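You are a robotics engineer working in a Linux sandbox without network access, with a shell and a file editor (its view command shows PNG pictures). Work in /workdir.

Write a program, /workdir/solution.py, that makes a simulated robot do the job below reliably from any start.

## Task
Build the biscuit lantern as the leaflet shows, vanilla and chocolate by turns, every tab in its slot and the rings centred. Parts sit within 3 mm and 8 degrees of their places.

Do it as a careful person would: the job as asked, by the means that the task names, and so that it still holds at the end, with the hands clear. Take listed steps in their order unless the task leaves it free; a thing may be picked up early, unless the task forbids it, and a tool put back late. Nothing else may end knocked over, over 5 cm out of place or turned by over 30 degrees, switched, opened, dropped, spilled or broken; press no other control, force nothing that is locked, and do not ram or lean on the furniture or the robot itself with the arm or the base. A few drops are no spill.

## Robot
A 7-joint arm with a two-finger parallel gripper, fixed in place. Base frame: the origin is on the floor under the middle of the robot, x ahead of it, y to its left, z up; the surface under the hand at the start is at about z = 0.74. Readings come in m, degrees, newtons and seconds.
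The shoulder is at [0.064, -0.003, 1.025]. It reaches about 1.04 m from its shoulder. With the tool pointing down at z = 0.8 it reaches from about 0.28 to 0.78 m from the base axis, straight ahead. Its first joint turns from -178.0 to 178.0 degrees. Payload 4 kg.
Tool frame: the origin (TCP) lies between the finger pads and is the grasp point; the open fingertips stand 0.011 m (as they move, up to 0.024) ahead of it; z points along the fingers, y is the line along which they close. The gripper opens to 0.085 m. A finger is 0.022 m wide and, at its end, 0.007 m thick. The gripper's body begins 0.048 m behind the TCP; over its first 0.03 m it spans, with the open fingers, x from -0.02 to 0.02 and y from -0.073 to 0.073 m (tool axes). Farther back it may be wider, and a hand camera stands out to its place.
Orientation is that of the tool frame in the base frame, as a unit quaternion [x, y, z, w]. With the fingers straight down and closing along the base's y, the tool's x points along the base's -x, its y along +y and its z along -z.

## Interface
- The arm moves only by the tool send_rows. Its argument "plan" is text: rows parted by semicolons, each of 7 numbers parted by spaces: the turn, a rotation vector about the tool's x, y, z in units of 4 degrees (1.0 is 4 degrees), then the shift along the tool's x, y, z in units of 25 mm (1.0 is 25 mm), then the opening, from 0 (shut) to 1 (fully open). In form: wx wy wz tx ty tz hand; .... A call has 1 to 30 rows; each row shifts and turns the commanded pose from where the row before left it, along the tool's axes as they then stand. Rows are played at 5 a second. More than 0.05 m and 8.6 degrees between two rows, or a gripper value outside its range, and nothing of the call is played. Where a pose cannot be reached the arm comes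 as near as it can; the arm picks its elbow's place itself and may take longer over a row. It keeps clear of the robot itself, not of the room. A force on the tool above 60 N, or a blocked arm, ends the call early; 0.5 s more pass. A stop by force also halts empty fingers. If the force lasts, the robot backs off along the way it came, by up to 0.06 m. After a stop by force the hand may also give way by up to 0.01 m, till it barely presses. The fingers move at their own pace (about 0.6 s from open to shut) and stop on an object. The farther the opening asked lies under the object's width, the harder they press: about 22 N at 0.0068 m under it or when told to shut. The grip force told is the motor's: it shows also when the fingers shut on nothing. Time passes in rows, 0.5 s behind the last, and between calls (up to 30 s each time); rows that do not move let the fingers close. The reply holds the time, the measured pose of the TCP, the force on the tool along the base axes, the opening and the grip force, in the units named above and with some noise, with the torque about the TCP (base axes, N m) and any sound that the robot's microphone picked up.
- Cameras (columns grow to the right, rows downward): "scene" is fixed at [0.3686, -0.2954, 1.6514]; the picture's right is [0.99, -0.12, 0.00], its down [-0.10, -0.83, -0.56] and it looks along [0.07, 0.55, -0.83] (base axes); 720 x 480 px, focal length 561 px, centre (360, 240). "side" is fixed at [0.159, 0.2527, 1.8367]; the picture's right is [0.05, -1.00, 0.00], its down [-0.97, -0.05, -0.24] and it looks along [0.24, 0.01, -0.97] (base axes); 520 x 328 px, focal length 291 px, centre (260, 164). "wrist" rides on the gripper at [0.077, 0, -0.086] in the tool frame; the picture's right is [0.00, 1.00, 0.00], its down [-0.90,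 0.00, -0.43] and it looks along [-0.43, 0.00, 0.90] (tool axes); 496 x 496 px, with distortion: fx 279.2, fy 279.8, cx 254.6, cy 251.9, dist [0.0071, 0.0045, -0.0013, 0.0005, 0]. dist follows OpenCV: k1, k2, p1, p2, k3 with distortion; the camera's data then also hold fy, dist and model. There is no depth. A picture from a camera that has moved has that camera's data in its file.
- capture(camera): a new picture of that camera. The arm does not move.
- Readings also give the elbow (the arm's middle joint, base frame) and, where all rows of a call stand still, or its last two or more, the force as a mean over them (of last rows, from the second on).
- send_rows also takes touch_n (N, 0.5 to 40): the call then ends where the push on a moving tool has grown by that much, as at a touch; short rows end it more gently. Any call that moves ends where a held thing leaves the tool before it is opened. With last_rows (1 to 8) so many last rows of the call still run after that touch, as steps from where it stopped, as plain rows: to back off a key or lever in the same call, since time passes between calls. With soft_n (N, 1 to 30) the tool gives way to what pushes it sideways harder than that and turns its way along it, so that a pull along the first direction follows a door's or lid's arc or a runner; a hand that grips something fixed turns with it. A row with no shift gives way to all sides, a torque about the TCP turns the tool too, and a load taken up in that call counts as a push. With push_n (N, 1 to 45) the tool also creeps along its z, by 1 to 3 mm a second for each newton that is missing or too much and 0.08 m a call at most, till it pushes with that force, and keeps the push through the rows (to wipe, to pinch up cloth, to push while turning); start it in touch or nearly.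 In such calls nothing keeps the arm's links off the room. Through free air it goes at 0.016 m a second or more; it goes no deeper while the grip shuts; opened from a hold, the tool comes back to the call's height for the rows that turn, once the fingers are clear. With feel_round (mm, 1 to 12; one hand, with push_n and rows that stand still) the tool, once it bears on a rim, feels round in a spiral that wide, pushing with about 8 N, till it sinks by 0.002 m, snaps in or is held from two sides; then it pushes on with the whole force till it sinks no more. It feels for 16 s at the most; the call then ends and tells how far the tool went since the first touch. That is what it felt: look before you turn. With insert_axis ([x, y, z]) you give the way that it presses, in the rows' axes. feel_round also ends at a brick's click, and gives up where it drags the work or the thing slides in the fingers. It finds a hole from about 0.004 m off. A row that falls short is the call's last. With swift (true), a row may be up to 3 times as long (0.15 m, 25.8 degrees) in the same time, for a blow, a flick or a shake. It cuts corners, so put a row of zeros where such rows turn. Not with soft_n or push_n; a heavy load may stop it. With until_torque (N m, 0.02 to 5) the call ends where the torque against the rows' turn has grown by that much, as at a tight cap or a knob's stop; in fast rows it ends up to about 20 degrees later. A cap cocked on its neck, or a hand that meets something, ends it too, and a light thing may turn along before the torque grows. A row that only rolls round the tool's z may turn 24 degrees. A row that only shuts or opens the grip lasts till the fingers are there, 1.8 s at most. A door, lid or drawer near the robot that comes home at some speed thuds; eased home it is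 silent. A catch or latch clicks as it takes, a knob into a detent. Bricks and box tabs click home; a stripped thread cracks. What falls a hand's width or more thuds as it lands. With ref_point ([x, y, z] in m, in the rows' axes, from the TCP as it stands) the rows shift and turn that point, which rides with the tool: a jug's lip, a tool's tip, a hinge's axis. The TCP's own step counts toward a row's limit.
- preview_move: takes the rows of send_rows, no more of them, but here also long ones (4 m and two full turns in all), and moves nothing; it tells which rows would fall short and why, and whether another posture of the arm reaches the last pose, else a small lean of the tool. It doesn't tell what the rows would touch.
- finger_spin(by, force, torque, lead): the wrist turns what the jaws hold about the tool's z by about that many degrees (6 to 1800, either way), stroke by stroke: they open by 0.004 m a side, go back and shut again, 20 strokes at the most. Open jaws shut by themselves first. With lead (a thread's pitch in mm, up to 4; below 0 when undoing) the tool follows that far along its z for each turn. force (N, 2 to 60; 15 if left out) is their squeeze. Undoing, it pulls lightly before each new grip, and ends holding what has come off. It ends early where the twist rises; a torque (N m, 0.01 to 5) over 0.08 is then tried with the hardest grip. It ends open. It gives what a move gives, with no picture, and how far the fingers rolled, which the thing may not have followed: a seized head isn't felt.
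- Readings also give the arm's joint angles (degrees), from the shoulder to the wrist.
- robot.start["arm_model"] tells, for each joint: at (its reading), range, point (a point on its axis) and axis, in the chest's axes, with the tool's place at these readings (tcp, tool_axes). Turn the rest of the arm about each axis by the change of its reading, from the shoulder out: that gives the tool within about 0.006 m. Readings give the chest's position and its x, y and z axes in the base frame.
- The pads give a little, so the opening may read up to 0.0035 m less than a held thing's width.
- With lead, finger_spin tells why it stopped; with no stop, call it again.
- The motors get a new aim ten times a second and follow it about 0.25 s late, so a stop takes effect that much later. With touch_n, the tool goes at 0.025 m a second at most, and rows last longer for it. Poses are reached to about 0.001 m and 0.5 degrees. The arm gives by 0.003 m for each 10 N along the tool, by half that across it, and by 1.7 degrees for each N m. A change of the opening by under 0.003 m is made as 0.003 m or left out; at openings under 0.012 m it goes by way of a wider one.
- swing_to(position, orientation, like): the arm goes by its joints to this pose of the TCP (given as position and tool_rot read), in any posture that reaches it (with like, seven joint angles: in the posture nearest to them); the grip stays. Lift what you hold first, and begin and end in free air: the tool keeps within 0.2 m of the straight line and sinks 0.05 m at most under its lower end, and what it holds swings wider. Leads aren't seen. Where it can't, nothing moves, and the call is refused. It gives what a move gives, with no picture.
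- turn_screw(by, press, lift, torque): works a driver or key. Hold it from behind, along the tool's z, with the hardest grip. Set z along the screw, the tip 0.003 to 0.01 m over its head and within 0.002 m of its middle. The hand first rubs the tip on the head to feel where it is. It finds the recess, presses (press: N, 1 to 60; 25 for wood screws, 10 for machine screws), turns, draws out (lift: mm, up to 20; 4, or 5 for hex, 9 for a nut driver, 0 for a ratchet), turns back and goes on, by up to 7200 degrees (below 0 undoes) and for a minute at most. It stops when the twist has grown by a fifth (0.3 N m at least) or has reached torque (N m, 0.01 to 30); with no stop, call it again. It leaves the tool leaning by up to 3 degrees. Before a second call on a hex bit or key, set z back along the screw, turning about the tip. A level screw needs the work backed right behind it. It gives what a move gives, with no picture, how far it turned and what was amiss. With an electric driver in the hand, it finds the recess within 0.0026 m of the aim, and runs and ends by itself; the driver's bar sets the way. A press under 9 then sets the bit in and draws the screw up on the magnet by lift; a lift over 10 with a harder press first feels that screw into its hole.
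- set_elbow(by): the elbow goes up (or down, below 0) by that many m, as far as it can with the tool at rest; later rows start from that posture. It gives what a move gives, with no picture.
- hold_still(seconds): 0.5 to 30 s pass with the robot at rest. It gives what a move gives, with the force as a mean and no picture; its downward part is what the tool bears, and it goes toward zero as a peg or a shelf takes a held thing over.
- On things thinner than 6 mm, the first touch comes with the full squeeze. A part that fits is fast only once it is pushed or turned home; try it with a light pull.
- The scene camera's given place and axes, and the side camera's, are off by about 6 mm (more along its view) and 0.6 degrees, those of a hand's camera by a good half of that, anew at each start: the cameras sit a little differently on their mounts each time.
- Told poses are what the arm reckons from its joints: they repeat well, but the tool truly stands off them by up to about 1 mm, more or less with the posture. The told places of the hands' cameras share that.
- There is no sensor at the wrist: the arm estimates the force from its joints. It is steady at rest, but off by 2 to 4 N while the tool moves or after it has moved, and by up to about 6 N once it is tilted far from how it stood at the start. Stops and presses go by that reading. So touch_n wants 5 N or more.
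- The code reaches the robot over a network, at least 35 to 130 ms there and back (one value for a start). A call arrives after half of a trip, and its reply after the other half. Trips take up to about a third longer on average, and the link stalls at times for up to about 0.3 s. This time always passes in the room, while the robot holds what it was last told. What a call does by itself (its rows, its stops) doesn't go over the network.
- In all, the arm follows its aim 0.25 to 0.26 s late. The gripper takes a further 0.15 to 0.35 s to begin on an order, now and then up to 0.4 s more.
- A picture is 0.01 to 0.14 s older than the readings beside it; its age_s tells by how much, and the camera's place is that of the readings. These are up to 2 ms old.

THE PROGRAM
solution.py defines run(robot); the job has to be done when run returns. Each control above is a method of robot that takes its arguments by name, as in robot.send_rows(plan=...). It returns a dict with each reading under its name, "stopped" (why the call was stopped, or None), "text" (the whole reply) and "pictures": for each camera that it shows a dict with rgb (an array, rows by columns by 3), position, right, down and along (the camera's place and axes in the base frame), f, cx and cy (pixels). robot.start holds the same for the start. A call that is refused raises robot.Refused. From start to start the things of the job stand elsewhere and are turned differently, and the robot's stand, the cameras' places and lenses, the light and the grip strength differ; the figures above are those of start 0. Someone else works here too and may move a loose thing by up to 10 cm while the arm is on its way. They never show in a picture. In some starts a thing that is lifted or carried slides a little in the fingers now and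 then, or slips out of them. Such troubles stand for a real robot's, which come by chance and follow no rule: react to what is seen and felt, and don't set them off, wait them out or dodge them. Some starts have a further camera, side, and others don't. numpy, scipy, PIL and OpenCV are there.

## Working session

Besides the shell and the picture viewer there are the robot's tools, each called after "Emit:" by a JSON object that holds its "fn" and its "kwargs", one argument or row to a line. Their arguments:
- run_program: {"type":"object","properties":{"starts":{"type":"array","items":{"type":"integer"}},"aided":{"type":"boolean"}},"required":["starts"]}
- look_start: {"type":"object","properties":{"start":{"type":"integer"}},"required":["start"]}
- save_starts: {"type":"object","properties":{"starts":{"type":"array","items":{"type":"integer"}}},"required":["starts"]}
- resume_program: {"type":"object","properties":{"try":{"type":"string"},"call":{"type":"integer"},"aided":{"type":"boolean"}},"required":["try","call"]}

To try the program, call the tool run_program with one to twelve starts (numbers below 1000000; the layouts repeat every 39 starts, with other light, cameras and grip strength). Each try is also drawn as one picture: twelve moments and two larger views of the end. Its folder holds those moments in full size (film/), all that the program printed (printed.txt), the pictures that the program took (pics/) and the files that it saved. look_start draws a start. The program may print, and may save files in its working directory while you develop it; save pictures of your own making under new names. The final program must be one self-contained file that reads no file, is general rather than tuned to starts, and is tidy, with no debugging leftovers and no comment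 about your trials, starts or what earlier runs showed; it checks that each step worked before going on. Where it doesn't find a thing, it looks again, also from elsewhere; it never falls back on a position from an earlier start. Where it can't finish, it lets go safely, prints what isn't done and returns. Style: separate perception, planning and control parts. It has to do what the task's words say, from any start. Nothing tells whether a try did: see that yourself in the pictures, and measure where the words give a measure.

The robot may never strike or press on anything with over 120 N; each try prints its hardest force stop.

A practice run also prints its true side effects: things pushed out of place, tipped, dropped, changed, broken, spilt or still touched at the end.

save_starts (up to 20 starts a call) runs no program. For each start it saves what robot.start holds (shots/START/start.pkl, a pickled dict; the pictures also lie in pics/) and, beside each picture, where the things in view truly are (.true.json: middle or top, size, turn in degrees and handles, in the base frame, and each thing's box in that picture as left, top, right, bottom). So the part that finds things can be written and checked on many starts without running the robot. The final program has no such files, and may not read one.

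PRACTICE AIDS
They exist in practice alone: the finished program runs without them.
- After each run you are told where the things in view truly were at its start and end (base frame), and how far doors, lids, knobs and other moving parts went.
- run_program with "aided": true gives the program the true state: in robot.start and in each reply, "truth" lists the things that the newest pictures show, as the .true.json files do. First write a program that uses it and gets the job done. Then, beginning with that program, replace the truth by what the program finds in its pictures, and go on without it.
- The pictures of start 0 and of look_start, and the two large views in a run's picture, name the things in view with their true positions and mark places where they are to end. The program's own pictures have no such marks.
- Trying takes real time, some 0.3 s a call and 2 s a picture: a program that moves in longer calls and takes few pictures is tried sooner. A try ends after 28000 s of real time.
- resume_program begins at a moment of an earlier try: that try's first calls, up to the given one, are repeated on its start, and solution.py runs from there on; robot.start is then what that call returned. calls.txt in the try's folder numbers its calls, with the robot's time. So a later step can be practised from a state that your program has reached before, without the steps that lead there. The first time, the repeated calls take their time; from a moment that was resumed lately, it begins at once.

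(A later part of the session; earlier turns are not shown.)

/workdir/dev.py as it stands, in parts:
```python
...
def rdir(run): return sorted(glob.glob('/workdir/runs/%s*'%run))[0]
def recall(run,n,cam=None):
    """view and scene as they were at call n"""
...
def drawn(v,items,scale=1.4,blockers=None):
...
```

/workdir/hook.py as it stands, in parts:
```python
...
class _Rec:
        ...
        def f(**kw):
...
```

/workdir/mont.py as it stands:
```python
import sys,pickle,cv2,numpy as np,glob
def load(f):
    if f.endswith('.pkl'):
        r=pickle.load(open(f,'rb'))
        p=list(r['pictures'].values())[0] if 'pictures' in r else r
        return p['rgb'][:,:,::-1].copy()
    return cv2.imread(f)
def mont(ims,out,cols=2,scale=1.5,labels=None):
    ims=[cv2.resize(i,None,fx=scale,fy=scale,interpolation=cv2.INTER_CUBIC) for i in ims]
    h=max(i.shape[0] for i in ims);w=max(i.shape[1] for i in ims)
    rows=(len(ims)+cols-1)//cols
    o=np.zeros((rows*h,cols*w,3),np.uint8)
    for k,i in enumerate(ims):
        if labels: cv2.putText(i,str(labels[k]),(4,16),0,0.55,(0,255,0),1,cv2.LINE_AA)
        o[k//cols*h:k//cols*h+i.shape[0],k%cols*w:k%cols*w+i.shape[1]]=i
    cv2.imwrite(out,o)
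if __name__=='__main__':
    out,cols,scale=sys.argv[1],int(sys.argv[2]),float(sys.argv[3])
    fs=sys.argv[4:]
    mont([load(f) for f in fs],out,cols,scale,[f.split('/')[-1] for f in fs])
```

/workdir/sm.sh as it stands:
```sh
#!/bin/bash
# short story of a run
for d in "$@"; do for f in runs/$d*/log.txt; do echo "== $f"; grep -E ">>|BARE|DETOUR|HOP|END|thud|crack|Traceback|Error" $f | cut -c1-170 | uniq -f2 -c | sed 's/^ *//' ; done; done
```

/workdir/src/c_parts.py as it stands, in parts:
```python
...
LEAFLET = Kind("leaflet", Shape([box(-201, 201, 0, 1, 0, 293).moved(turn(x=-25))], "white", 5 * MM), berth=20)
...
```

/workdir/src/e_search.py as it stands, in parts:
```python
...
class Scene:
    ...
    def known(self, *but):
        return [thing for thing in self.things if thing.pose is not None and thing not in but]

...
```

Emit:
{"fn": "run_program", "kwargs": {
  "starts": [35,26,13,21,37,25,30,31],
  "aided": true
}}

```text
start 35: the program ran to its end; ended at 818 s after 378 calls; force stops 0; side effects: none; picture: runs/024_start35/film.png
truly, at the start (base frame, m): vanilla window biscuit middle [0.52, 0.351, 0.799], turned -40.0 degrees; chocolate leaf biscuit middle [0.432, 0.248, 0.775], turned -40.0 degrees; chocolate window biscuit middle [0.478, 0.301, 0.799], turned -40.0 degrees; vanilla leaf biscuit middle [0.393, 0.202, 0.775], turned -40.0 degrees; vanilla window biscuit middle [0.585, 0.296, 0.799], turned -40.0 degrees; chocolate leaf biscuit middle [0.497, 0.193, 0.775], turned -40.0 degrees; chocolate window biscuit middle [0.542, 0.246, 0.799], turned -40.0 degrees; vanilla leaf biscuit middle [0.458, 0.147, 0.775], turned -40.0 degrees; vanilla window biscuit middle [0.649, 0.24, 0.799], turned -40.0 degrees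; chocolate leaf biscuit middle [0.562, 0.138, 0.775], turned -40.0 degrees; chocolate window biscuit middle [0.607, 0.191, 0.799], turned -40.0 degrees; vanilla leaf biscuit middle [0.523, 0.092, 0.775], turned -40.0 degrees; battery candle middle [0.386, 0.132, 0.774], turned 140.0 degrees; roof biscuit middle [0.063, 0.474, 0.757], turned 148.0 degrees; largest ring biscuit middle [0.272, 0.601, 0.755], turned -27.0 degrees; large ring biscuit middle [0.188, 0.738, 0.755], turned -45.0 degrees
truly, at the end (base frame, m): vanilla window biscuit middle [0.423, 0.42, 0.755], turned -14.0 degrees; chocolate leaf biscuit middle [0.432, 0.248, 0.775], turned -40.0 degrees; chocolate window biscuit middle [0.478, 0.301, 0.799], turned -40.0 degrees; vanilla leaf biscuit middle [0.393, 0.202, 0.775], turned -40.0 degrees; vanilla window biscuit middle [0.298, 0.37, 0.801], turned 135.0 degrees; chocolate leaf biscuit middle [0.497, 0.193, 0.775], turned -40.0 degrees; chocolate window biscuit middle [0.542, 0.246, 0.799], turned -40.0 degrees; vanilla leaf biscuit middle [0.458, 0.147, 0.775], turned -40.0 degrees; vanilla window biscuit middle [0.379, 0.391, 0.801], turned -105.0 degrees; chocolate leaf biscuit middle [0.562, 0.138, 0.775], turned -40.0 degrees; chocolate window biscuit middle [0.607, 0.191, 0.799], turned -40.0 degrees; vanilla leaf biscuit middle [0.523, 0.092, 0.775], turned -40.0 degrees; battery candle middle [0.332, 0.402, 0.776], turned 48.0 degrees; roof biscuit middle [0.063, 0.474, 0.757], turned 148.0 degrees; largest ring biscuit middle [0.272, 0.601, 0.755], turned -27.0 degrees; large ring biscuit middle [0.188, 0.738, 0.755], turned -45.0 degrees
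89 INJECT drop vanilla window 0.63 [377.3 377.  863.8] y-42.9 t0.1
92 Trying again: the vanilla window slipped out of the fingers.
199 Trying again: the fingers did not get hold of the vanilla window.
202 Trying again: the vanilla window was not where it was seen.
300 Trying again: there is no way to take the vanilla window.
307 Trying again: there is no way to take the vanilla window.
314 Trying again: there is no way to take the vanilla window.
321 Trying again: there is no way to take the vanilla window.
328 Trying again: there is no way to take the vanilla window.
335 Trying again: there is no way to take the vanilla window.
342 Trying again: there is no way to take the vanilla window.
349 Trying again: there is no way to take the vanilla window.
356 Trying again: there is no way to take the vanilla window.
363 Trying again: there is no way to take the vanilla window.
370 Trying again: there is no way to take the vanilla window.
377 Trying again: there is no way to take the vanilla window.
377 Not done: the vanilla window could not be put in its place. Not in place: vanilla window, chocolate window, chocolate window, chocolate window, roof, largest ring, large ring, middle ring, small ring, smallest ring, chocolate leaf, vanilla leaf, chocolate leaf, vanilla leaf, chocolate leaf, vanilla leaf, finial.

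start 26: the program ran to its end; ended at 792 s after 321 calls; force stops 0; side effects: none; picture: runs/024_start26/film.png
truly, at the start (base frame, m): vanilla window biscuit middle [0.543, 0.33, 0.799], turned -47.0 degrees; chocolate leaf biscuit middle [0.444, 0.239, 0.775], turned -47.0 degrees; chocolate window biscuit middle [0.495, 0.286, 0.799], turned -47.0 degrees; vanilla leaf biscuit middle [0.4, 0.198, 0.775], turned -47.0 degrees; vanilla window biscuit middle [0.601, 0.268, 0.799], turned -47.0 degrees; chocolate leaf biscuit middle [0.502, 0.176, 0.775], turned -47.0 degrees; chocolate window biscuit middle [0.553, 0.224, 0.799], turned -47.0 degrees; vanilla leaf biscuit middle [0.458, 0.136, 0.775], turned -47.0 degrees; vanilla window biscuit middle [0.658, 0.206, 0.799], turned -47.0 degrees; chocolate leaf biscuit middle [0.559, 0.114, 0.775], turned -47.0 degrees; chocolate window biscuit middle [0.611, 0.161, 0.799], turned -47.0 degrees; vanilla leaf biscuit middle [0.515, 0.073, 0.775], turned -47.0 degrees; battery candle middle [0.418, 0.108, 0.774], turned -121.0 degrees; roof biscuit middle [0.088, 0.476, 0.757], turned -44.0 degrees; largest ring biscuit middle [0.249, 0.557, 0.755], turned 89.0 degrees; large ring biscuit middle [0.133, 0.733, 0.755], turned 102.0 degrees
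truly, at the end (base frame, m): vanilla window biscuit middle [0.401, 0.33, 0.751], turned -64.0 degrees; chocolate leaf biscuit middle [0.444, 0.239, 0.775], turned -47.0 degrees; chocolate window biscuit middle [0.489, 0.281, 0.799], turned -47.0 degrees; vanilla leaf biscuit middle [0.4, 0.198, 0.775], turned -47.0 degrees; vanilla window biscuit middle [0.298, 0.369, 0.801], turned -45.0 degrees; chocolate leaf biscuit middle [0.502, 0.176, 0.775], turned -47.0 degrees; chocolate window biscuit middle [0.547, 0.218, 0.799], turned -47.0 degrees; vanilla leaf biscuit middle [0.458, 0.136, 0.775], turned -47.0 degrees; vanilla window biscuit middle [0.531, 0.294, 0.759], turned 42.0 degrees; chocolate leaf biscuit middle [0.559, 0.114, 0.775], turned -47.0 degrees; chocolate window biscuit middle [0.611, 0.161, 0.799], turned -47.0 degrees; vanilla leaf biscuit middle [0.515, 0.073, 0.775], turned -47.0 degrees; battery candle middle [0.333, 0.403, 0.776], turned -146.0 degrees; roof biscuit middle [0.088, 0.476, 0.757], turned -44.0 degrees; largest ring biscuit middle [0.249, 0.557, 0.755], turned 89.0 degrees; large ring biscuit middle [0.133, 0.733, 0.755], turned 102.0 degrees
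86 INJECT drop vanilla window 0.43 [437.7 367.  848.9] y-45.9 t0.1
89 Trying again: the vanilla window slipped out of the fingers.
170 INJECT drop vanilla window 0.53 [522.1 333.3 878.3] y-77.7 t0.4
173 Trying again: the vanilla window slipped out of the fingers.
180 Trying again: there is no way to take the vanilla window.
194 Trying again: there is no way to take the vanilla window.
208 Trying again: there is no way to take the vanilla window.
222 Trying again: there is no way to take the vanilla window.
236 Trying again: there is no way to take the vanilla window.
250 Trying again: there is no way to take the vanilla window.
264 Trying again: there is no way to take the vanilla window.
278 Trying again: there is no way to take the vanilla window.
292 Trying again: there is no way to take the vanilla window.
306 Trying again: there is no way to take the vanilla window.
320 Trying again: there is no way to take the vanilla window.
320 Not done: the vanilla window could not be put in its place. Not in place: vanilla window, vanilla window, chocolate window, chocolate window, chocolate window, roof, largest ring, large ring, middle ring, small ring, smallest ring, chocolate leaf, vanilla leaf, chocolate leaf, vanilla leaf, chocolate leaf, vanilla leaf, finial.

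start 13: the program ran to its end; ended at 1726 s after 1079 calls; force stops 0; side effects: none; picture: runs/024_start13/film.png
truly, at the start (base frame, m): vanilla window biscuit middle [0.731, -0.157, 0.799], turned -94.0 degrees; chocolate leaf biscuit middle [0.597, -0.148, 0.775], turned -94.0 degrees; chocolate window biscuit middle [0.667, -0.153, 0.799], turned -94.0 degrees; vanilla leaf biscuit middle [0.537, -0.144, 0.775], turned -94.0 degrees; vanilla window biscuit middle [0.726, -0.242, 0.799], turned -94.0 degrees; chocolate leaf biscuit middle [0.591, -0.233, 0.775], turned -94.0 degrees; chocolate window biscuit middle [0.661, -0.238, 0.799], turned -94.0 degrees; vanilla leaf biscuit middle [0.531, -0.229, 0.775], turned -94.0 degrees; vanilla window biscuit middle [0.72, -0.327, 0.799], turned -94.0 degrees; chocolate leaf biscuit middle [0.586, -0.318, 0.775], turned -94.0 degrees; chocolate window biscuit middle [0.656, -0.322, 0.799], turned -94.0 degrees; vanilla leaf biscuit middle [0.526, -0.314, 0.775], turned -94.0 degrees; battery candle middle [0.401, -0.19, 0.758], turned -92.0 degrees; roof biscuit middle [0.517, 0.235, 0.757], turned -172.0 degrees; largest ring biscuit middle [0.717, 0.224, 0.755], turned 83.0 degrees; large ring biscuit middle [0.75, 0.373, 0.755], turned -128.0 degrees
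truly, at the end (base frame, m): vanilla window biscuit middle [0.572, 0.05, 0.801], turned -90.0 degrees; chocolate leaf biscuit middle [0.572, 0.05, 0.871], turned -90.0 degrees; chocolate window biscuit middle [0.595, 0.008, 0.801], turned 150.0 degrees; vanilla leaf biscuit middle [0.596, 0.008, 0.871], turned -30.0 degrees; vanilla window biscuit middle [0.645, 0.008, 0.801], turned -150.0 degrees; chocolate leaf biscuit middle [0.643, 0.008, 0.871], turned 30.0 degrees; chocolate window biscuit middle [0.667, 0.051, 0.801], turned 90.0 degrees; vanilla leaf biscuit middle [0.668, 0.05, 0.871], turned -90.0 degrees; vanilla window biscuit middle [0.644, 0.092, 0.801], turned -30.0 degrees; chocolate leaf biscuit middle [0.644, 0.092, 0.871], turned -29.0 degrees; chocolate window biscuit middle [0.596, 0.092, 0.801], turned -150.0 degrees; vanilla leaf biscuit middle [0.596, 0.092, 0.871], turned 30.0 degrees; battery candle middle [0.619, 0.05, 0.776], turned -26.0 degrees; roof biscuit middle [0.62, 0.05, 0.851], turned 150.0 degrees; largest ring biscuit middle [0.621, 0.05, 0.863], turned 158.0 degrees; large ring biscuit middle [0.62, 0.05, 0.874], turned 112.0 degrees
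49 Trying again: the candle lies otherwise than it seemed.
53 Trying again: the candle lies otherwise than it seemed.
56 Trying again: the candle lies otherwise than it seemed.
61 Trying again: the candle lies otherwise than it seemed.
295 INJECT drop chocolate window 0.43 [ 673.6 -130.4  865.9] y-117.7 t0.1
298 Trying again: the chocolate window slipped out of the fingers.
510 Trying again: the largest ring was not where it was seen.
1033 INJECT drop finial 0.53 [586.1 -42.4 908.8] y-136.3 t0.4
1036 Trying again: the finial slipped out of the fingers.

start 21: the program ran to its end; ended at 1866 s after 1157 calls; force stops 0; side effects: none; picture: runs/024_start21/film.png
truly, at the start (base frame, m): vanilla window biscuit middle [0.53, -0.255, 0.799], turned -90.0 degrees; chocolate leaf biscuit middle [0.395, -0.255, 0.775], turned -90.0 degrees; chocolate window biscuit middle [0.465, -0.255, 0.799], turned -90.0 degrees; vanilla leaf biscuit middle [0.335, -0.255, 0.775], turned -90.0 degrees; vanilla window biscuit middle [0.53, -0.34, 0.799], turned -90.0 degrees; chocolate leaf biscuit middle [0.395, -0.34, 0.775], turned -90.0 degrees; chocolate window biscuit middle [0.465, -0.34, 0.799], turned -90.0 degrees; vanilla leaf biscuit middle [0.335, -0.34, 0.775], turned -90.0 degrees; vanilla window biscuit middle [0.53, -0.425, 0.799], turned -90.0 degrees; chocolate leaf biscuit middle [0.395, -0.425, 0.775], turned -90.0 degrees; chocolate window biscuit middle [0.465, -0.425, 0.799], turned -90.0 degrees; vanilla leaf biscuit middle [0.335, -0.425, 0.775], turned -90.0 degrees; battery candle middle [0.364, -0.155, 0.759], turned 161.0 degrees; roof biscuit middle [0.323, 0.186, 0.757], turned -89.0 degrees; largest ring biscuit middle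 [0.487, 0.144, 0.755], turned 20.0 degrees; large ring biscuit middle [0.511, 0.319, 0.755], turned -89.0 degrees
truly, at the end (base frame, m): vanilla window biscuit middle [0.373, -0.049, 0.801], turned -90.0 degrees; chocolate leaf biscuit middle [0.372, -0.05, 0.871], turned -90.0 degrees; chocolate window biscuit middle [0.396, -0.092, 0.801], turned 150.0 degrees; vanilla leaf biscuit middle [0.396, -0.092, 0.871], turned 149.0 degrees; vanilla window biscuit middle [0.444, -0.092, 0.801], turned 30.0 degrees; chocolate leaf biscuit middle [0.444, -0.092, 0.871], turned -150.0 degrees; chocolate window biscuit middle [0.469, -0.05, 0.801], turned 90.0 degrees; vanilla leaf biscuit middle [0.468, -0.051, 0.871], turned -91.0 degrees; vanilla window biscuit middle [0.444, -0.008, 0.801], turned -30.0 degrees; chocolate leaf biscuit middle [0.445, -0.009, 0.871], turned -30.0 degrees; chocolate window biscuit middle [0.396, -0.008, 0.801], turned 30.0 degrees; vanilla leaf biscuit middle [0.396, -0.008, 0.871], turned 30.0 degrees; battery candle middle [0.42, -0.049, 0.776], turned -6.0 degrees; roof biscuit middle [0.42, -0.05, 0.851], turned 30.0 degrees; largest ring biscuit middle [0.42, -0.05, 0.863], turned 0.0 degrees; large ring biscuit middle [0.42, -0.05, 0.874], turned -113.0 degrees
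78 INJECT drop candle 0.53 [361.2 -18.8 811.7] y-168.7 t0.5
81 Trying again: the candle slipped out of the fingers.
398 INJECT drop roof 0.82 [357.6  25.5 899. ] y60.5 t0.5
401 Trying again: the roof slipped out of the fingers.
685 INJECT drop middle ring 0.80 [458.6  19.9 925.4] y169.2 t0.3
688 Trying again: the middle ring slipped out of the fingers.

start 37: the program ran to its end; ended at 4387 s after 1911 calls; force stops 0; side effects: none; picture: runs/024_start37/film.png
truly, at the start (base frame, m): vanilla window biscuit middle [0.678, -0.15, 0.799], turned -93.0 degrees; chocolate leaf biscuit middle [0.543, -0.144, 0.775], turned -93.0 degrees; chocolate window biscuit middle [0.613, -0.147, 0.799], turned -93.0 degrees; vanilla leaf biscuit middle [0.483, -0.141, 0.775], turned -93.0 degrees; vanilla window biscuit middle [0.674, -0.235, 0.799], turned -93.0 degrees; chocolate leaf biscuit middle [0.539, -0.229, 0.775], turned -93.0 degrees; chocolate window biscuit middle [0.609, -0.232, 0.799], turned -93.0 degrees; vanilla leaf biscuit middle [0.479, -0.226, 0.775], turned -93.0 degrees; vanilla window biscuit middle [0.67, -0.32, 0.799], turned -93.0 degrees; chocolate leaf biscuit middle [0.535, -0.314, 0.775], turned -93.0 degrees; chocolate window biscuit middle [0.605, -0.317, 0.799], turned -93.0 degrees; vanilla leaf biscuit middle [0.475, -0.311, 0.775], turned -93.0 degrees; battery candle middle [0.538, -0.415, 0.758], turned -179.0 degrees; roof biscuit middle [0.425, 0.258, 0.757], turned -43.0 degrees; largest ring biscuit middle [0.688, 0.219, 0.755], turned -178.0 degrees; large ring biscuit middle [0.668, 0.37, 0.755], turned 71.0 degrees
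truly, at the end (base frame, m): vanilla window biscuit middle [0.522, 0.05, 0.801], turned -90.0 degrees; chocolate leaf biscuit middle [0.594, 0.01, 0.871], turned -150.0 degrees; chocolate window biscuit middle [0.545, 0.009, 0.801], turned 150.0 degrees; vanilla leaf biscuit middle [0.549, 0.088, 0.871], turned 1.0 degrees; vanilla window biscuit middle [0.595, 0.009, 0.801], turned -150.0 degrees; chocolate leaf biscuit middle [0.594, 0.092, 0.871], turned -30.0 degrees; chocolate window biscuit middle [0.618, 0.051, 0.801], turned -90.0 degrees; vanilla leaf biscuit middle [0.618, 0.051, 0.871], turned -90.0 degrees; vanilla window biscuit middle [0.594, 0.092, 0.801], turned 150.0 degrees; chocolate leaf biscuit middle [0.522, 0.051, 0.871], turned -90.0 degrees; chocolate window biscuit middle [0.546, 0.093, 0.801], turned -150.0 degrees; vanilla leaf biscuit middle [0.546, 0.009, 0.871], turned -30.0 degrees; battery candle middle [0.57, 0.051, 0.776], turned -63.0 degrees; roof biscuit middle [0.57, 0.051, 0.851], turned 90.0 degrees; largest ring biscuit middle [0.571, 0.051, 0.863], turned 135.0 degrees; large ring biscuit middle [0.57, 0.051, 0.874], turned 158.0 degrees
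278 INJECT drop chocolate window 0.68 [603.7 -21.5 896.2] y-131.3 t0.3
281 Trying again: the chocolate window slipped out of the fingers.
857 INJECT drop vanilla leaf 0.23 [ 535. -178.  853.] y130.7 t3.2
860 Trying again: the vanilla leaf slipped out of the fingers.
990 INJECT drop vanilla leaf 0.51 [550.4 -24.7 907.7] y60.9 t3.5
993 Trying again: the vanilla leaf slipped out of the fingers.
1092 Trying again: the vanilla leaf was not where it was seen.
1099 Trying again: there is no way to take the vanilla leaf.
1218 Trying again: there is no way to take the vanilla leaf.
1328 Trying again: the vanilla leaf was not where it was seen.
1398 Trying again: there is no way to take the vanilla leaf.
1496 Trying again: there is no way to take the vanilla leaf.
1594 Trying again: there is no way to take the vanilla leaf.
1710 Trying again: there is no way to take the vanilla leaf.
1808 Trying again: the vanilla leaf was not found.
1910 Trying again: the vanilla leaf was not where it was seen.
1910 Not done: the vanilla leaf could not be put in its place. Not in place: vanilla leaf, finial.

start 25: the program ran to its end; ended at 2304 s after 1394 calls; force stops 0; side effects: none; picture: runs/024_start25/film.png
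truly, at the start (base frame, m): vanilla window biscuit middle [0.556, -0.135, 0.799], turned -88.0 degrees; chocolate leaf biscuit middle [0.421, -0.14, 0.775], turned -88.0 degrees; chocolate window biscuit middle [0.491, -0.137, 0.799], turned -88.0 degrees; vanilla leaf biscuit middle [0.361, -0.142, 0.775], turned -88.0 degrees; vanilla window biscuit middle [0.56, -0.22, 0.799], turned -88.0 degrees; chocolate leaf biscuit middle [0.425, -0.225, 0.775], turned -88.0 degrees; chocolate window biscuit middle [0.495, -0.222, 0.799], turned -88.0 degrees; vanilla leaf biscuit middle [0.365, -0.227, 0.775], turned -88.0 degrees; vanilla window biscuit middle [0.563, -0.305, 0.799], turned -88.0 degrees; chocolate leaf biscuit middle [0.428, -0.31, 0.775], turned -88.0 degrees; chocolate window biscuit middle [0.498, -0.307, 0.799], turned -88.0 degrees; vanilla leaf biscuit middle [0.368, -0.312, 0.775], turned -88.0 degrees; battery candle middle [0.286, -0.097, 0.774], turned 71.0 degrees; roof biscuit middle [0.368, 0.292, 0.757], turned -103.0 degrees; largest ring biscuit middle [0.57, 0.316, 0.755], turned 83.0 degrees; large ring biscuit middle [0.589, 0.423, 0.755], turned 26.0 degrees
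truly, at the end (base frame, m): vanilla window biscuit middle [0.422, 0.049, 0.801], turned -90.0 degrees; chocolate leaf biscuit middle [0.423, 0.05, 0.871], turned -90.0 degrees; chocolate window biscuit middle [0.446, 0.008, 0.801], turned 150.0 degrees; vanilla leaf biscuit middle [0.447, 0.092, 0.871], turned 30.0 degrees; vanilla window biscuit middle [0.494, 0.008, 0.801], turned -150.0 degrees; chocolate leaf biscuit middle [0.494, 0.009, 0.871], turned 30.0 degrees; chocolate window biscuit middle [0.519, 0.05, 0.801], turned -90.0 degrees; vanilla leaf biscuit middle [0.518, 0.049, 0.871], turned -90.0 degrees; vanilla window biscuit middle [0.494, 0.092, 0.801], turned 150.0 degrees; chocolate leaf biscuit middle [0.496, 0.092, 0.871], turned -30.0 degrees; chocolate window biscuit middle [0.446, 0.091, 0.801], turned 30.0 degrees; vanilla leaf biscuit middle [0.446, 0.009, 0.871], turned 150.0 degrees; battery candle middle [0.47, 0.05, 0.776], turned 172.0 degrees; roof biscuit middle [0.471, 0.05, 0.851], turned 90.0 degrees; largest ring biscuit middle [0.471, 0.051, 0.863], turned 67.0 degrees; large ring biscuit middle [0.471, 0.051, 0.874], turned 157.0 degrees
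323 INJECT drop roof 0.69 [422.   96.6 924. ] y-64.1 t0.1
326 Trying again: the roof slipped out of the fingers.
649 Trying again: the small ring lies otherwise than it seemed.
1053 Trying again: the finial was not where it was seen.
1111 Trying again: the finial was not found.
1153 Trying again: the finial was not found.
1183 Trying again: the finial was not found.
1213 Trying again: the finial was not found.
1243 Trying again: the finial was not found.
1273 Trying again: the finial was not found.
1303 Trying again: the finial was not found.
1333 Trying again: the finial was not found.
1363 Trying again: the finial was not found.
1393 Trying again: the finial was not found.
1393 Not done: the finial could not be put in its place. Not in place: finial.

start 30: the program ran to its end; ended at 401 s after 130 calls; force stops 0; side effects: none; picture: runs/024_start30/film.png
truly, at the start (base frame, m): vanilla window biscuit middle [0.556, -0.098, 0.799], turned -88.0 degrees; chocolate leaf biscuit middle [0.422, -0.102, 0.775], turned -88.0 degrees; chocolate window biscuit middle [0.492, -0.1, 0.799], turned -88.0 degrees; vanilla leaf biscuit middle [0.362, -0.104, 0.775], turned -88.0 degrees; vanilla window biscuit middle [0.559, -0.183, 0.799], turned -88.0 degrees; chocolate leaf biscuit middle [0.424, -0.187, 0.775], turned -88.0 degrees; chocolate window biscuit middle [0.494, -0.185, 0.799], turned -88.0 degrees; vanilla leaf biscuit middle [0.364, -0.189, 0.775], turned -88.0 degrees; vanilla window biscuit middle [0.561, -0.268, 0.799], turned -88.0 degrees; chocolate leaf biscuit middle [0.426, -0.272, 0.775], turned -88.0 degrees; chocolate window biscuit middle [0.496, -0.27, 0.799], turned -88.0 degrees; vanilla leaf biscuit middle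 [0.366, -0.274, 0.775], turned -88.0 degrees; battery candle middle [0.336, -0.033, 0.769], turned 134.0 degrees; roof biscuit middle [0.329, 0.337, 0.757], turned -28.0 degrees; largest ring biscuit middle [0.56, 0.249, 0.755], turned 168.0 degrees; large ring biscuit middle [0.594, 0.428, 0.755], turned -117.0 degrees
truly, at the end (base frame, m): vanilla window biscuit middle [0.556, -0.098, 0.799], turned -88.0 degrees; chocolate leaf biscuit middle [0.422, -0.102, 0.775], turned -88.0 degrees; chocolate window biscuit middle [0.492, -0.1, 0.799], turned -88.0 degrees; vanilla leaf biscuit middle [0.362, -0.104, 0.775], turned -88.0 degrees; vanilla window biscuit middle [0.559, -0.183, 0.799], turned -88.0 degrees; chocolate leaf biscuit middle [0.424, -0.187, 0.775], turned -88.0 degrees; chocolate window biscuit middle [0.494, -0.185, 0.799], turned -88.0 degrees; vanilla leaf biscuit middle [0.364, -0.189, 0.775], turned -88.0 degrees; vanilla window biscuit middle [0.561, -0.268, 0.799], turned -88.0 degrees; chocolate leaf biscuit middle [0.426, -0.272, 0.775], turned -88.0 degrees; chocolate window biscuit middle [0.496, -0.27, 0.799], turned -88.0 degrees; vanilla leaf biscuit middle [0.366, -0.274, 0.775], turned -88.0 degrees; battery candle middle [0.414, 0.011, 0.759], turned 73.0 degrees; roof biscuit middle [0.329, 0.337, 0.757], turned -28.0 degrees; largest ring biscuit middle [0.56, 0.249, 0.755], turned 168.0 degrees; large ring biscuit middle [0.594, 0.428, 0.755], turned -117.0 degrees
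49 INJECT drop candle 0.66 [422.1  53.6 819.5] y-176.5 t8.4
52 Trying again: the candle slipped out of the fingers.
59 Trying again: there is no way to take the candle.
66 Trying again: there is no way to take the candle.
73 Trying again: there is no way to take the candle.
80 Trying again: there is no way to take the candle.
87 Trying again: there is no way to take the candle.
94 Trying again: there is no way to take the candle.
101 Trying again: there is no way to take the candle.
108 Trying again: there is no way to take the candle.
115 Trying again: there is no way to take the candle.
122 Trying again: there is no way to take the candle.
129 Trying again: there is no way to take the candle.
129 Not done: the candle could not be put in its place. Not in place: candle, vanilla window, vanilla window, vanilla window, chocolate window, chocolate window, chocolate window, roof, largest ring, large ring, middle ring, small ring, smallest ring, chocolate leaf, vanilla leaf, chocolate leaf, vanilla leaf, chocolate leaf, vanilla leaf, finial.

start 31: the program ran to its end; ended at 1382 s after 612 calls; force stops 0; side effects: none; picture: runs/024_start31/film.png
truly, at the start (base frame, m): vanilla window biscuit middle [0.607, 0.411, 0.799], turned -47.0 degrees; chocolate leaf biscuit middle [0.508, 0.319, 0.775], turned -47.0 degrees; chocolate window biscuit middle [0.559, 0.367, 0.799], turned -47.0 degrees; vanilla leaf biscuit middle [0.464, 0.279, 0.775], turned -47.0 degrees; vanilla window biscuit middle [0.665, 0.349, 0.799], turned -47.0 degrees; chocolate leaf biscuit middle [0.566, 0.257, 0.775], turned -47.0 degrees; chocolate window biscuit middle [0.617, 0.305, 0.799], turned -47.0 degrees; vanilla leaf biscuit middle [0.522, 0.216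, 0.775], turned -47.0 degrees; vanilla window biscuit middle [0.722, 0.287, 0.799], turned -47.0 degrees; chocolate leaf biscuit middle [0.624, 0.195, 0.775], turned -47.0 degrees; chocolate window biscuit middle [0.675, 0.242, 0.799], turned -47.0 degrees; vanilla leaf biscuit middle [0.58, 0.154, 0.775], turned -47.0 degrees; battery candle middle [0.356, 0.237, 0.769], turned -56.0 degrees; roof biscuit middle [0.191, 0.517, 0.757], turned -150.0 degrees; largest ring biscuit middle [0.318, 0.668, 0.755], turned -46.0 degrees; large ring biscuit middle [0.214, 0.783, 0.755], turned -46.0 degrees
truly, at the end (base frame, m): vanilla window biscuit middle [0.369, 0.44, 0.801], turned -45.0 degrees; chocolate leaf biscuit middle [0.508, 0.319, 0.775], turned -47.0 degrees; chocolate window biscuit middle [0.416, 0.427, 0.801], turned -165.0 degrees; vanilla leaf biscuit middle [0.464, 0.279, 0.775], turned -47.0 degrees; vanilla window biscuit middle [0.475, 0.451, 0.799], turned 73.0 degrees; chocolate leaf biscuit middle [0.566, 0.257, 0.775], turned -47.0 degrees; chocolate window biscuit middle [0.589, 0.377, 0.774], turned -45.0 degrees; vanilla leaf biscuit middle [0.522, 0.216, 0.775], turned -47.0 degrees; vanilla window biscuit middle [0.391, 0.52, 0.801], turned 15.0 degrees; chocolate leaf biscuit middle [0.624, 0.195, 0.775], turned -47.0 degrees; chocolate window biscuit middle [0.437, 0.508, 0.801], turned 135.0 degrees; vanilla leaf biscuit middle [0.58, 0.154, 0.775], turned -47.0 degrees; battery candle middle [0.403, 0.472, 0.776], turned -174.0 degrees; roof biscuit middle [0.191, 0.517, 0.757], turned -150.0 degrees; largest ring biscuit middle [0.318, 0.668, 0.755], turned -46.0 degrees; large ring biscuit middle [0.214, 0.783, 0.755], turned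 -46.0 degrees
224 INJECT drop chocolate window 0.72 [498.  460.6 876.3] y-45.5 t0.3
227 Trying again: the chocolate window slipped out of the fingers.
426 Trying again: there is no way to take the chocolate window.
433 Trying again: there is no way to take the chocolate window.
461 Trying again: there is no way to take the chocolate window.
494 Trying again: there is no way to take the chocolate window.
515 Trying again: there is no way to take the chocolate window.
522 Trying again: there is no way to take the chocolate window.
529 Trying again: there is no way to take the chocolate window.
536 Trying again: there is no way to take the chocolate window.
550 Trying again: there is no way to take the chocolate window.
564 Trying again: there is no way to take the chocolate window.
578 Trying again: there is no way to take the chocolate window.
611 Trying again: there is no way to take the chocolate window.
611 Not done: the chocolate window could not be put in its place. Not in place: chocolate window, roof, largest ring, large ring, middle ring, small ring, smallest ring, chocolate leaf, vanilla leaf, chocolate leaf, vanilla leaf, chocolate leaf, vanilla leaf, finial.
```

```bash
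cd /workdir; ./sm.sh 024_start13 024_start21 024_start25 | cut -c1-150 | head -60; awk '$1>=1040 && $1<=1160' runs/024_start25/log.txt | cut -c1-220 | grep -v route; grep "find finial" runs/02[34]_start25/log.txt | head -3 | cut -c1-250
```

```text
== runs/024_start13/log.txt
1  46  118 CHOOSE candle [ 424.  -190.8  758.3] y-92.7 t90.0 w36 cost 5.1 lean 25/48 [126 -65  27 106] [109 -58  56 -21] BARE [469.4  95.6 746.8] y-89
1  49  135 >> Trying again: the candle lies otherwise than it seemed.
1  49  135 CHOOSE candle [ 424.7 -186.4  752.6] y-89.6 t89.3 w36 cost 9.4 lean 9/61 [ 127  -20   10 -127] [ 73 -36  90 142] BARE [469.4  95.6 746.8] y
1  53  153 >> Trying again: the candle lies otherwise than it seemed.
1  53  153 CHOOSE candle [ 428.5 -189.9  753. ] y-92.9 t90.0 w36 cost 7.9 lean 3/53 [119   2  21  22] [121  78  53   7] BARE [459.8 114.  750.3] y135.
1  56  166 >> Trying again: the candle lies otherwise than it seemed.
1  56  166 CHOOSE candle [ 422.  -193.3  751.4] y-92.6 t90.0 w36 cost 7.9 lean 2/53 [120   0  21  27] [121  78  53   7] BARE [459.8 114.  750.3] y135.
1  61  173 >> Trying again: the candle lies otherwise than it seemed.
1  61  173 CHOOSE candle [ 423.6 -191.4  758.5] y-93.0 t90.0 w36 cost 5.1 lean 25/48 [126 -65  27 106] [109 -58  56 -21] BARE [469.4  95.6 746.8] y-89
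1 295  554 >> INJECT drop chocolate window 0.43 [ 673.6 -130.4  865.9] y-117.7 t0.1
1 296  555    TEXT ['heard: thud']
1 298  558 >> Trying again: the chocolate window slipped out of the fingers.
1 305  573 CHOOSE chocolate window [707.4 -85.1 743.5] y-13.2 t90.0 w48 cost 20.4 lean 36/36 [ 54 -38  68 -64] [112 -56  43 -28] BARE [469.1  67.1 743
1 356  659 CHOOSE chocolate window [469.2  67.8 743.4] y-179.9 t90.0 w48 cost 11.8 lean 50/40 [  82   35   76 -154] [ 98 -84  22 -66] DETOUR 6.5s
1 510  892 >> Trying again: the largest ring was not where it was seen.
1 684 1151 CHOOSE small ring [620.3  51.3 901.4] y-179.4 t0.2 w43 cost 1.9 lean 0/0 [ 72   0  67 -49] [ 72   0  67 -49] HOP 4.9s
1 1033 1619 >> INJECT drop finial 0.53 [586.1 -42.4 908.8] y-136.3 t0.4
1 1034 1620    TEXT ['heard: thud']
1 1036 1623 >> Trying again: the finial slipped out of the fingers.
1 1078 1726 END real 3754 cpu 203 rss 407
== runs/024_start21/log.txt
1  45  122 CHOOSE candle [ 355.8 -178.7  757.8] y161.3 t90.0 w36 cost 6.2 lean 33/38 [ 110   32   51 -128] [114   0  58   0] BARE [278.5   5.3 746.2] 
1  78  211 >> INJECT drop candle 0.53 [361.2 -18.8 811.7] y-168.7 t0.5
1  81  215 >> Trying again: the candle slipped out of the fingers.
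1 398  698 >> INJECT drop roof 0.82 [357.6  25.5 899. ] y60.5 t0.5
1 401  701 >> Trying again: the roof slipped out of the fingers.
1 685 1159 >> INJECT drop middle ring 0.80 [458.6  19.9 925.4] y169.2 t0.3
1 686 1160    TEXT ['heard: thud']
1 688 1163 >> Trying again: the middle ring slipped out of the fingers.
1 813 1357 CHOOSE smallest ring [423.  -49.9 912.5] y179.9 t0.2 w29 cost 2.6 lean 0/0 [111   0  52 120] [111   0  52 120] HOP 6.3s
1 1157 1866 END real 3825 cpu 210 rss 406
== runs/024_start25/log.txt
1 323  526 >> INJECT drop roof 0.69 [422.   96.6 924. ] y-64.1 t0.1
1 326  530 >> Trying again: the roof slipped out of the fingers.
1 649 1029 >> Trying again: the small ring lies otherwise than it seemed.
1 1024 1560 CHOOSE finial [ 331.1 -407.8  749.2] y-47.5 t98.0 w32 cost 10.0 lean 58/40 [ 68 -43  85 150] [79 26 91 36] DETOUR 4.3s
1 1053 1613 >> Trying again: the finial was not where it was seen.
10 1111 1753 >> Trying again: the finial was not found.
1 1393 2292 >> Not done: the finial could not be put in its place. Not in place: finial.
1 1394 2304 END real 5146 cpu 274 rss 429
1040 1595  feel True left 19.5
1041 1595  held 0.76/0.77 [0.8 -1.1 0.7 1.4 -0.6 1.4] dent 0.2 0.9s T?
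1041 1595  follow True 0.68/0.64 [-0.2 -0.3 -0.5 -0.0 0.0 -0.0] T[-0.9  0.3 -0.9] y30 t180
1042 1597  settle [0.3 -0.3 0.9 -0.0 0.1 0.1]
1043 1600  feel True left -1.5
1044 1600  held 0.81/0.80 [0.7 -1.2 0.0 1.4 -0.4 1.3] dent 0.2 0.8s T?
1046 1603  feel True left -0.7
1048 1606 CHOOSE finial [469.6  50.1 911.3] y150.1 t0.4 w6 cost 0.0 lean 0/0 [101   0  59 -36] [100   0  59  82]  0.1s
1051 1612  track True 0.77/0.79 0.76/0.79 [(0.0, 0.76)] [-0.8 -2.0 0.0 0.2 -0.1 -2.7] T?
1053 1613  track False 0.69/0.71 0.66/0.65 0.61/0.63 [(0.0, 0.61)] [0.0 0.0 0.0 0.0 0.0 0.0] T?
1053 1613 >> Trying again: the finial was not where it was seen.
1061 1639  find finial 3 [(0.4, '[575.7 193.6 845.8] y140.3 t69.3'), (0.37, '[593.7 195.7 820.2] y-147.6 t79.0')]  T? 15.9s
1067 1670  find finial 3 [] 0 [] 0.0s
1073 1682  find finial 3 [] 0 [] 0.0s
1082 1706  find finial 3 [] 0 [] 0.0s
1111 1753  find finial 14 [] 0 [] 9.4s
1111 1753 >> Trying again: the finial was not found.
1118 1782  find finial 3 [] 0 [] 0.4s
1124 1798  find finial 3 [] 0 [] 0.3s
1153 1845  find finial 14 [] 0 [] 9.0s
1153 1845 >> Trying again: the finial was not found.
runs/023_start25/log.txt: 37   74  find finial 10 [(0.72, '[ 331.2 -408.5  750.4] y-48.7 t101.5')]  T? 2.0s
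runs/024_start25/log.txt: 37   77  find finial 10 [(0.7, '[ 331.2 -408.7  750.4] y-48.7 t101.5')]  T? 3.1s
runs/024_start25/log.txt:1024 1560  find finial 3 [(0.76, '[ 331.1 -407.8  749.2] y-47.5 t98.0')]  T? 1.9s
```

View /workdir/runs/024_start25/film.png

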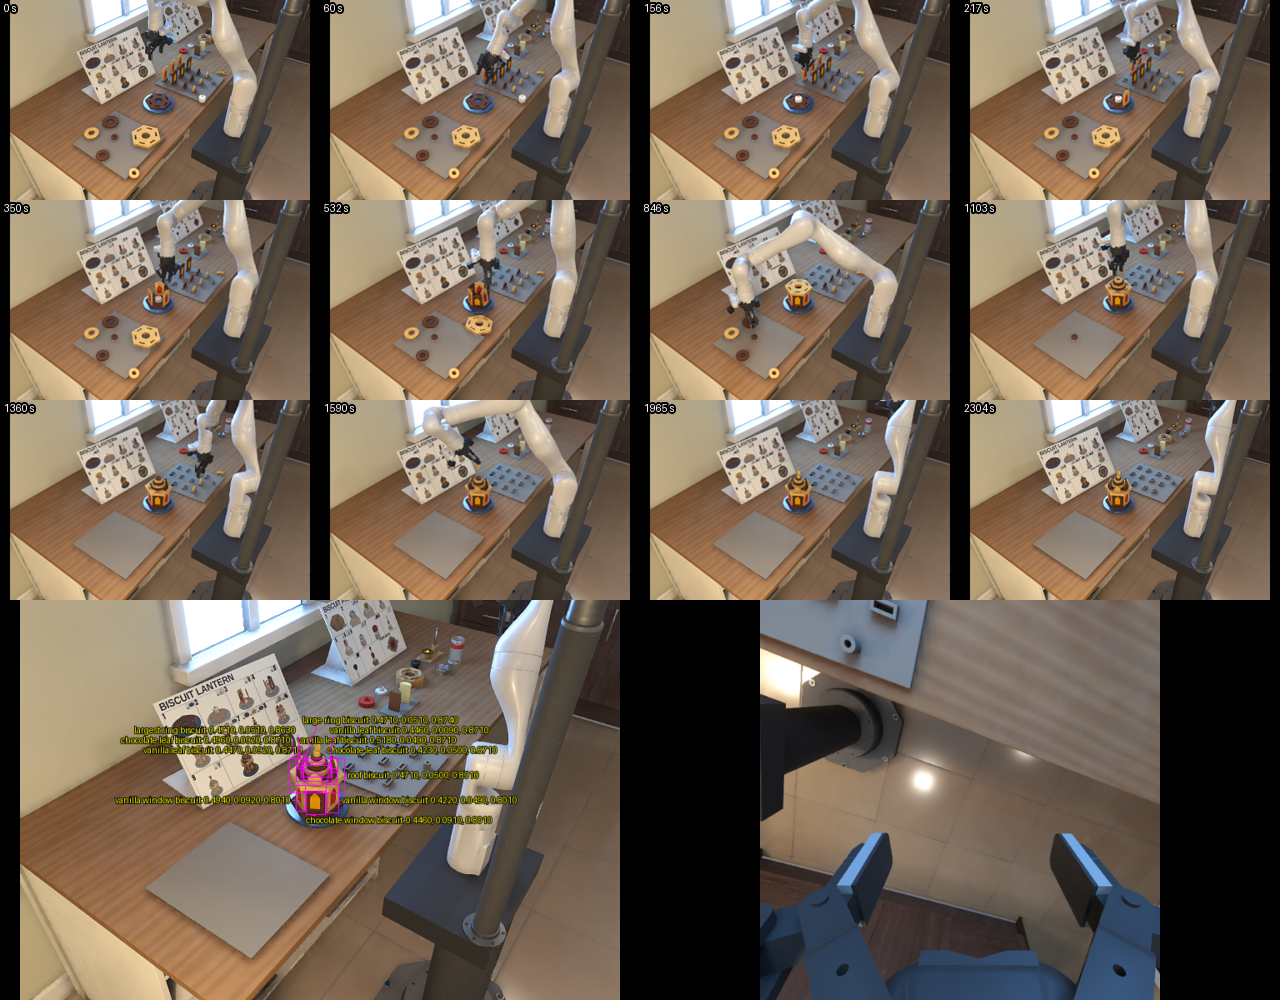

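```bash
cd /workdir && export OMP_NUM_THREADS=1; awk '$1>=46 && $1<=72' runs/024_start13/log.txt | cut -c1-170 | grep -v "route\|CHOOSE"; awk '$1>=52 && $1<=60' runs/024_start30/log.txt | cut -c1-200;  awk '$1>=185 && $1<=212' runs/024_start35/log.txt | cut -c1-200 | grep -v route; cat > /tmp/e.py <<'E'
from dev import *
ims=[];lab=[]
for run,n,raw in (('024_start13',49,0),('024_start13',53,0),('024_start30',59,0),('024_start35',195,0),('024_start35',307,0),('024_start26',194,0)):
    ns=[int(f[-8:-4]) for f in glob.glob(rdir(run)+'/v*.pkl')];n=min(ns,key=lambda k:abs(k-n))
    v,S=recall(run,n);items=[(t.shape,t.pose) for t in S.known() if t.shape.colour and t.kind is not LEAFLET]
    ims.append(drawn(v,items,1.0));lab.append('%s %d'%(run,n))
mont(ims,'v/a.png',3,1,lab)
E
python3 - < /tmp/e.py
```

```text
 46  118  find candle 3 [(0.73, '[ 424.  -190.8  758.3] y-92.7 t90.0'), (0.3, '[358.5  18.4 714.3] y-121.9 t141.5')]  T[-0.6  0.3  0.3] y-1 t90 6.8s
 49  135  track True 0.33/0.30 0.76/0.72 0.62/0.63 0.77/0.76 [(0.72, 0.77)] [-7.2 -0.9 -0.5 1.1 2.1 1.3] T[ 0.1  3.7 -5.1] y2 t90
 49  135 >> Trying again: the candle lies otherwise than it seemed.
 53  153  track True 0.76/0.78 0.76/0.77 [(0.74, 0.76)] [2.7 -2.2 -3.8 -1.4 -2.2 0.8] T[ 4.   1.3 -5. ] y-1 t90
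 53  153 >> Trying again: the candle lies otherwise than it seemed.
 56  166  track True 0.80/0.79 0.79/0.80 [(0.78, 0.79)] [1.4 -3.8 6.3 0.3 0.2 -1.0] T[-2.6 -2.3 -6.6] y-1 t90
 56  166 >> Trying again: the candle lies otherwise than it seemed.
 59  172  track True 0.79/0.77 0.79/0.80 [(0.76, 0.79)] [-0.5 0.2 0.0 -0.1 0.0 -1.1] T[-2.5 -1.8 -6.8] y-1 t90
 61  173  track True 0.67/0.64 0.66/0.67 0.66/0.70 [(0.61, 0.66)] [4.1 6.3 -1.5 -0.3 -0.3 0.1] T[-1.  -0.2  0.5] y-1 t90
 61  173 >> Trying again: the candle lies otherwise than it seemed.
 65  183  track True 0.67/0.70 0.65/0.65 0.64/0.65 0.64/0.65 [(0.61, 0.64)] [-0.4 0.4 -0.3 0.4 0.4 0.0] T[-0.6  0.1  0.5] y-0 t90
 67  185  track True 0.65/0.60 0.62/0.62 0.62/0.62 0.63/0.64 [(0.62, 0.63)] [0.3 -0.2 0.1 -0.0 -0.0 0.0] T[-0.7 -0.2  0.5] y-0 t90
 68  186  settle [0.1 -0.6 -0.1 0.1 -0.1 -0.0]
 69  189  feel True [-0.2 0.0 -0.2 0.2 0.1 0.1]
 70  191  shut 0.0>36.7/36.0
 71  193    load 36.7/35.5
 52  143 >> Trying again: the candle slipped out of the fingers.
 56  151  swing True [  -0.9    5.1    6.5  130.   -27.5   34.2 -111. ] [  -6.74    5.28    0.    129.96  -26.7    33.67 -112.33]
 58  164  swing True [ 13.9   7.6  -4.3 124.4  15.9  37.4 130.2] [ 18.12   7.44   0.   124.81  15.45  36.85 130.37]
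 59  164  find candle 3 [(0.71, '[438.6   4.1 757.9] y161.4 t90.0'), (0.35, '[228.8 112.6 728.9] y-22.7 t66.1')]  T[ 2.1 -0.  -1.1] y-2 t90 7.4s
 59  164 >> Trying again: there is no way to take the candle.
197  373  pinch 30 47.6>48.0/1.0 44.0>43.7/0.1
199  376 >> Trying again: the fingers did not get hold of the vanilla window.
199  376 CHOOSE vanilla window [377.6 376.7 774.9] y-43.3 t0.0 w7 cost 3.3 lean 32/32 [87 32 65 50] [107 -42  50 -48]  1.6s
202  382  track False 0.45/0.45 0.41/0.42 0.44/0.44 0.43/0.45 [(0.0, 0.43)] [0.0 0.0 0.0 0.0 0.0 0.0] T[ -3.3 -62.7  57.4] y-29 t90
202  382 >> Trying again: the vanilla window was not where it was seen.
209  408  find vanilla window 3 [(0.82, '[413.3 383.5 754.6] y-13.9 t89.6'), (0.82, '[413.3 383.5 754.6] y-13.9 t89.7')]  T[-0.5 -0.1 -0.2] y0 t90 3.9s
209  408 CHOOSE vanilla window [584.3 295.4 762.1] y-40.4 t0.0 w7 cost 3.3 lean 32/32 [78 39 56 70] [107 -42  50 -48]  6.0s
212  418  track True 0.87/0.89 0.87/0.88 0.87/0.88 0.87/0.89 [(0.71, 0.87)] [-0.7 -0.5 -0.0 -0.0 0.0 0.7] T[-0.9 -1.3  0.6] y0 t0
```

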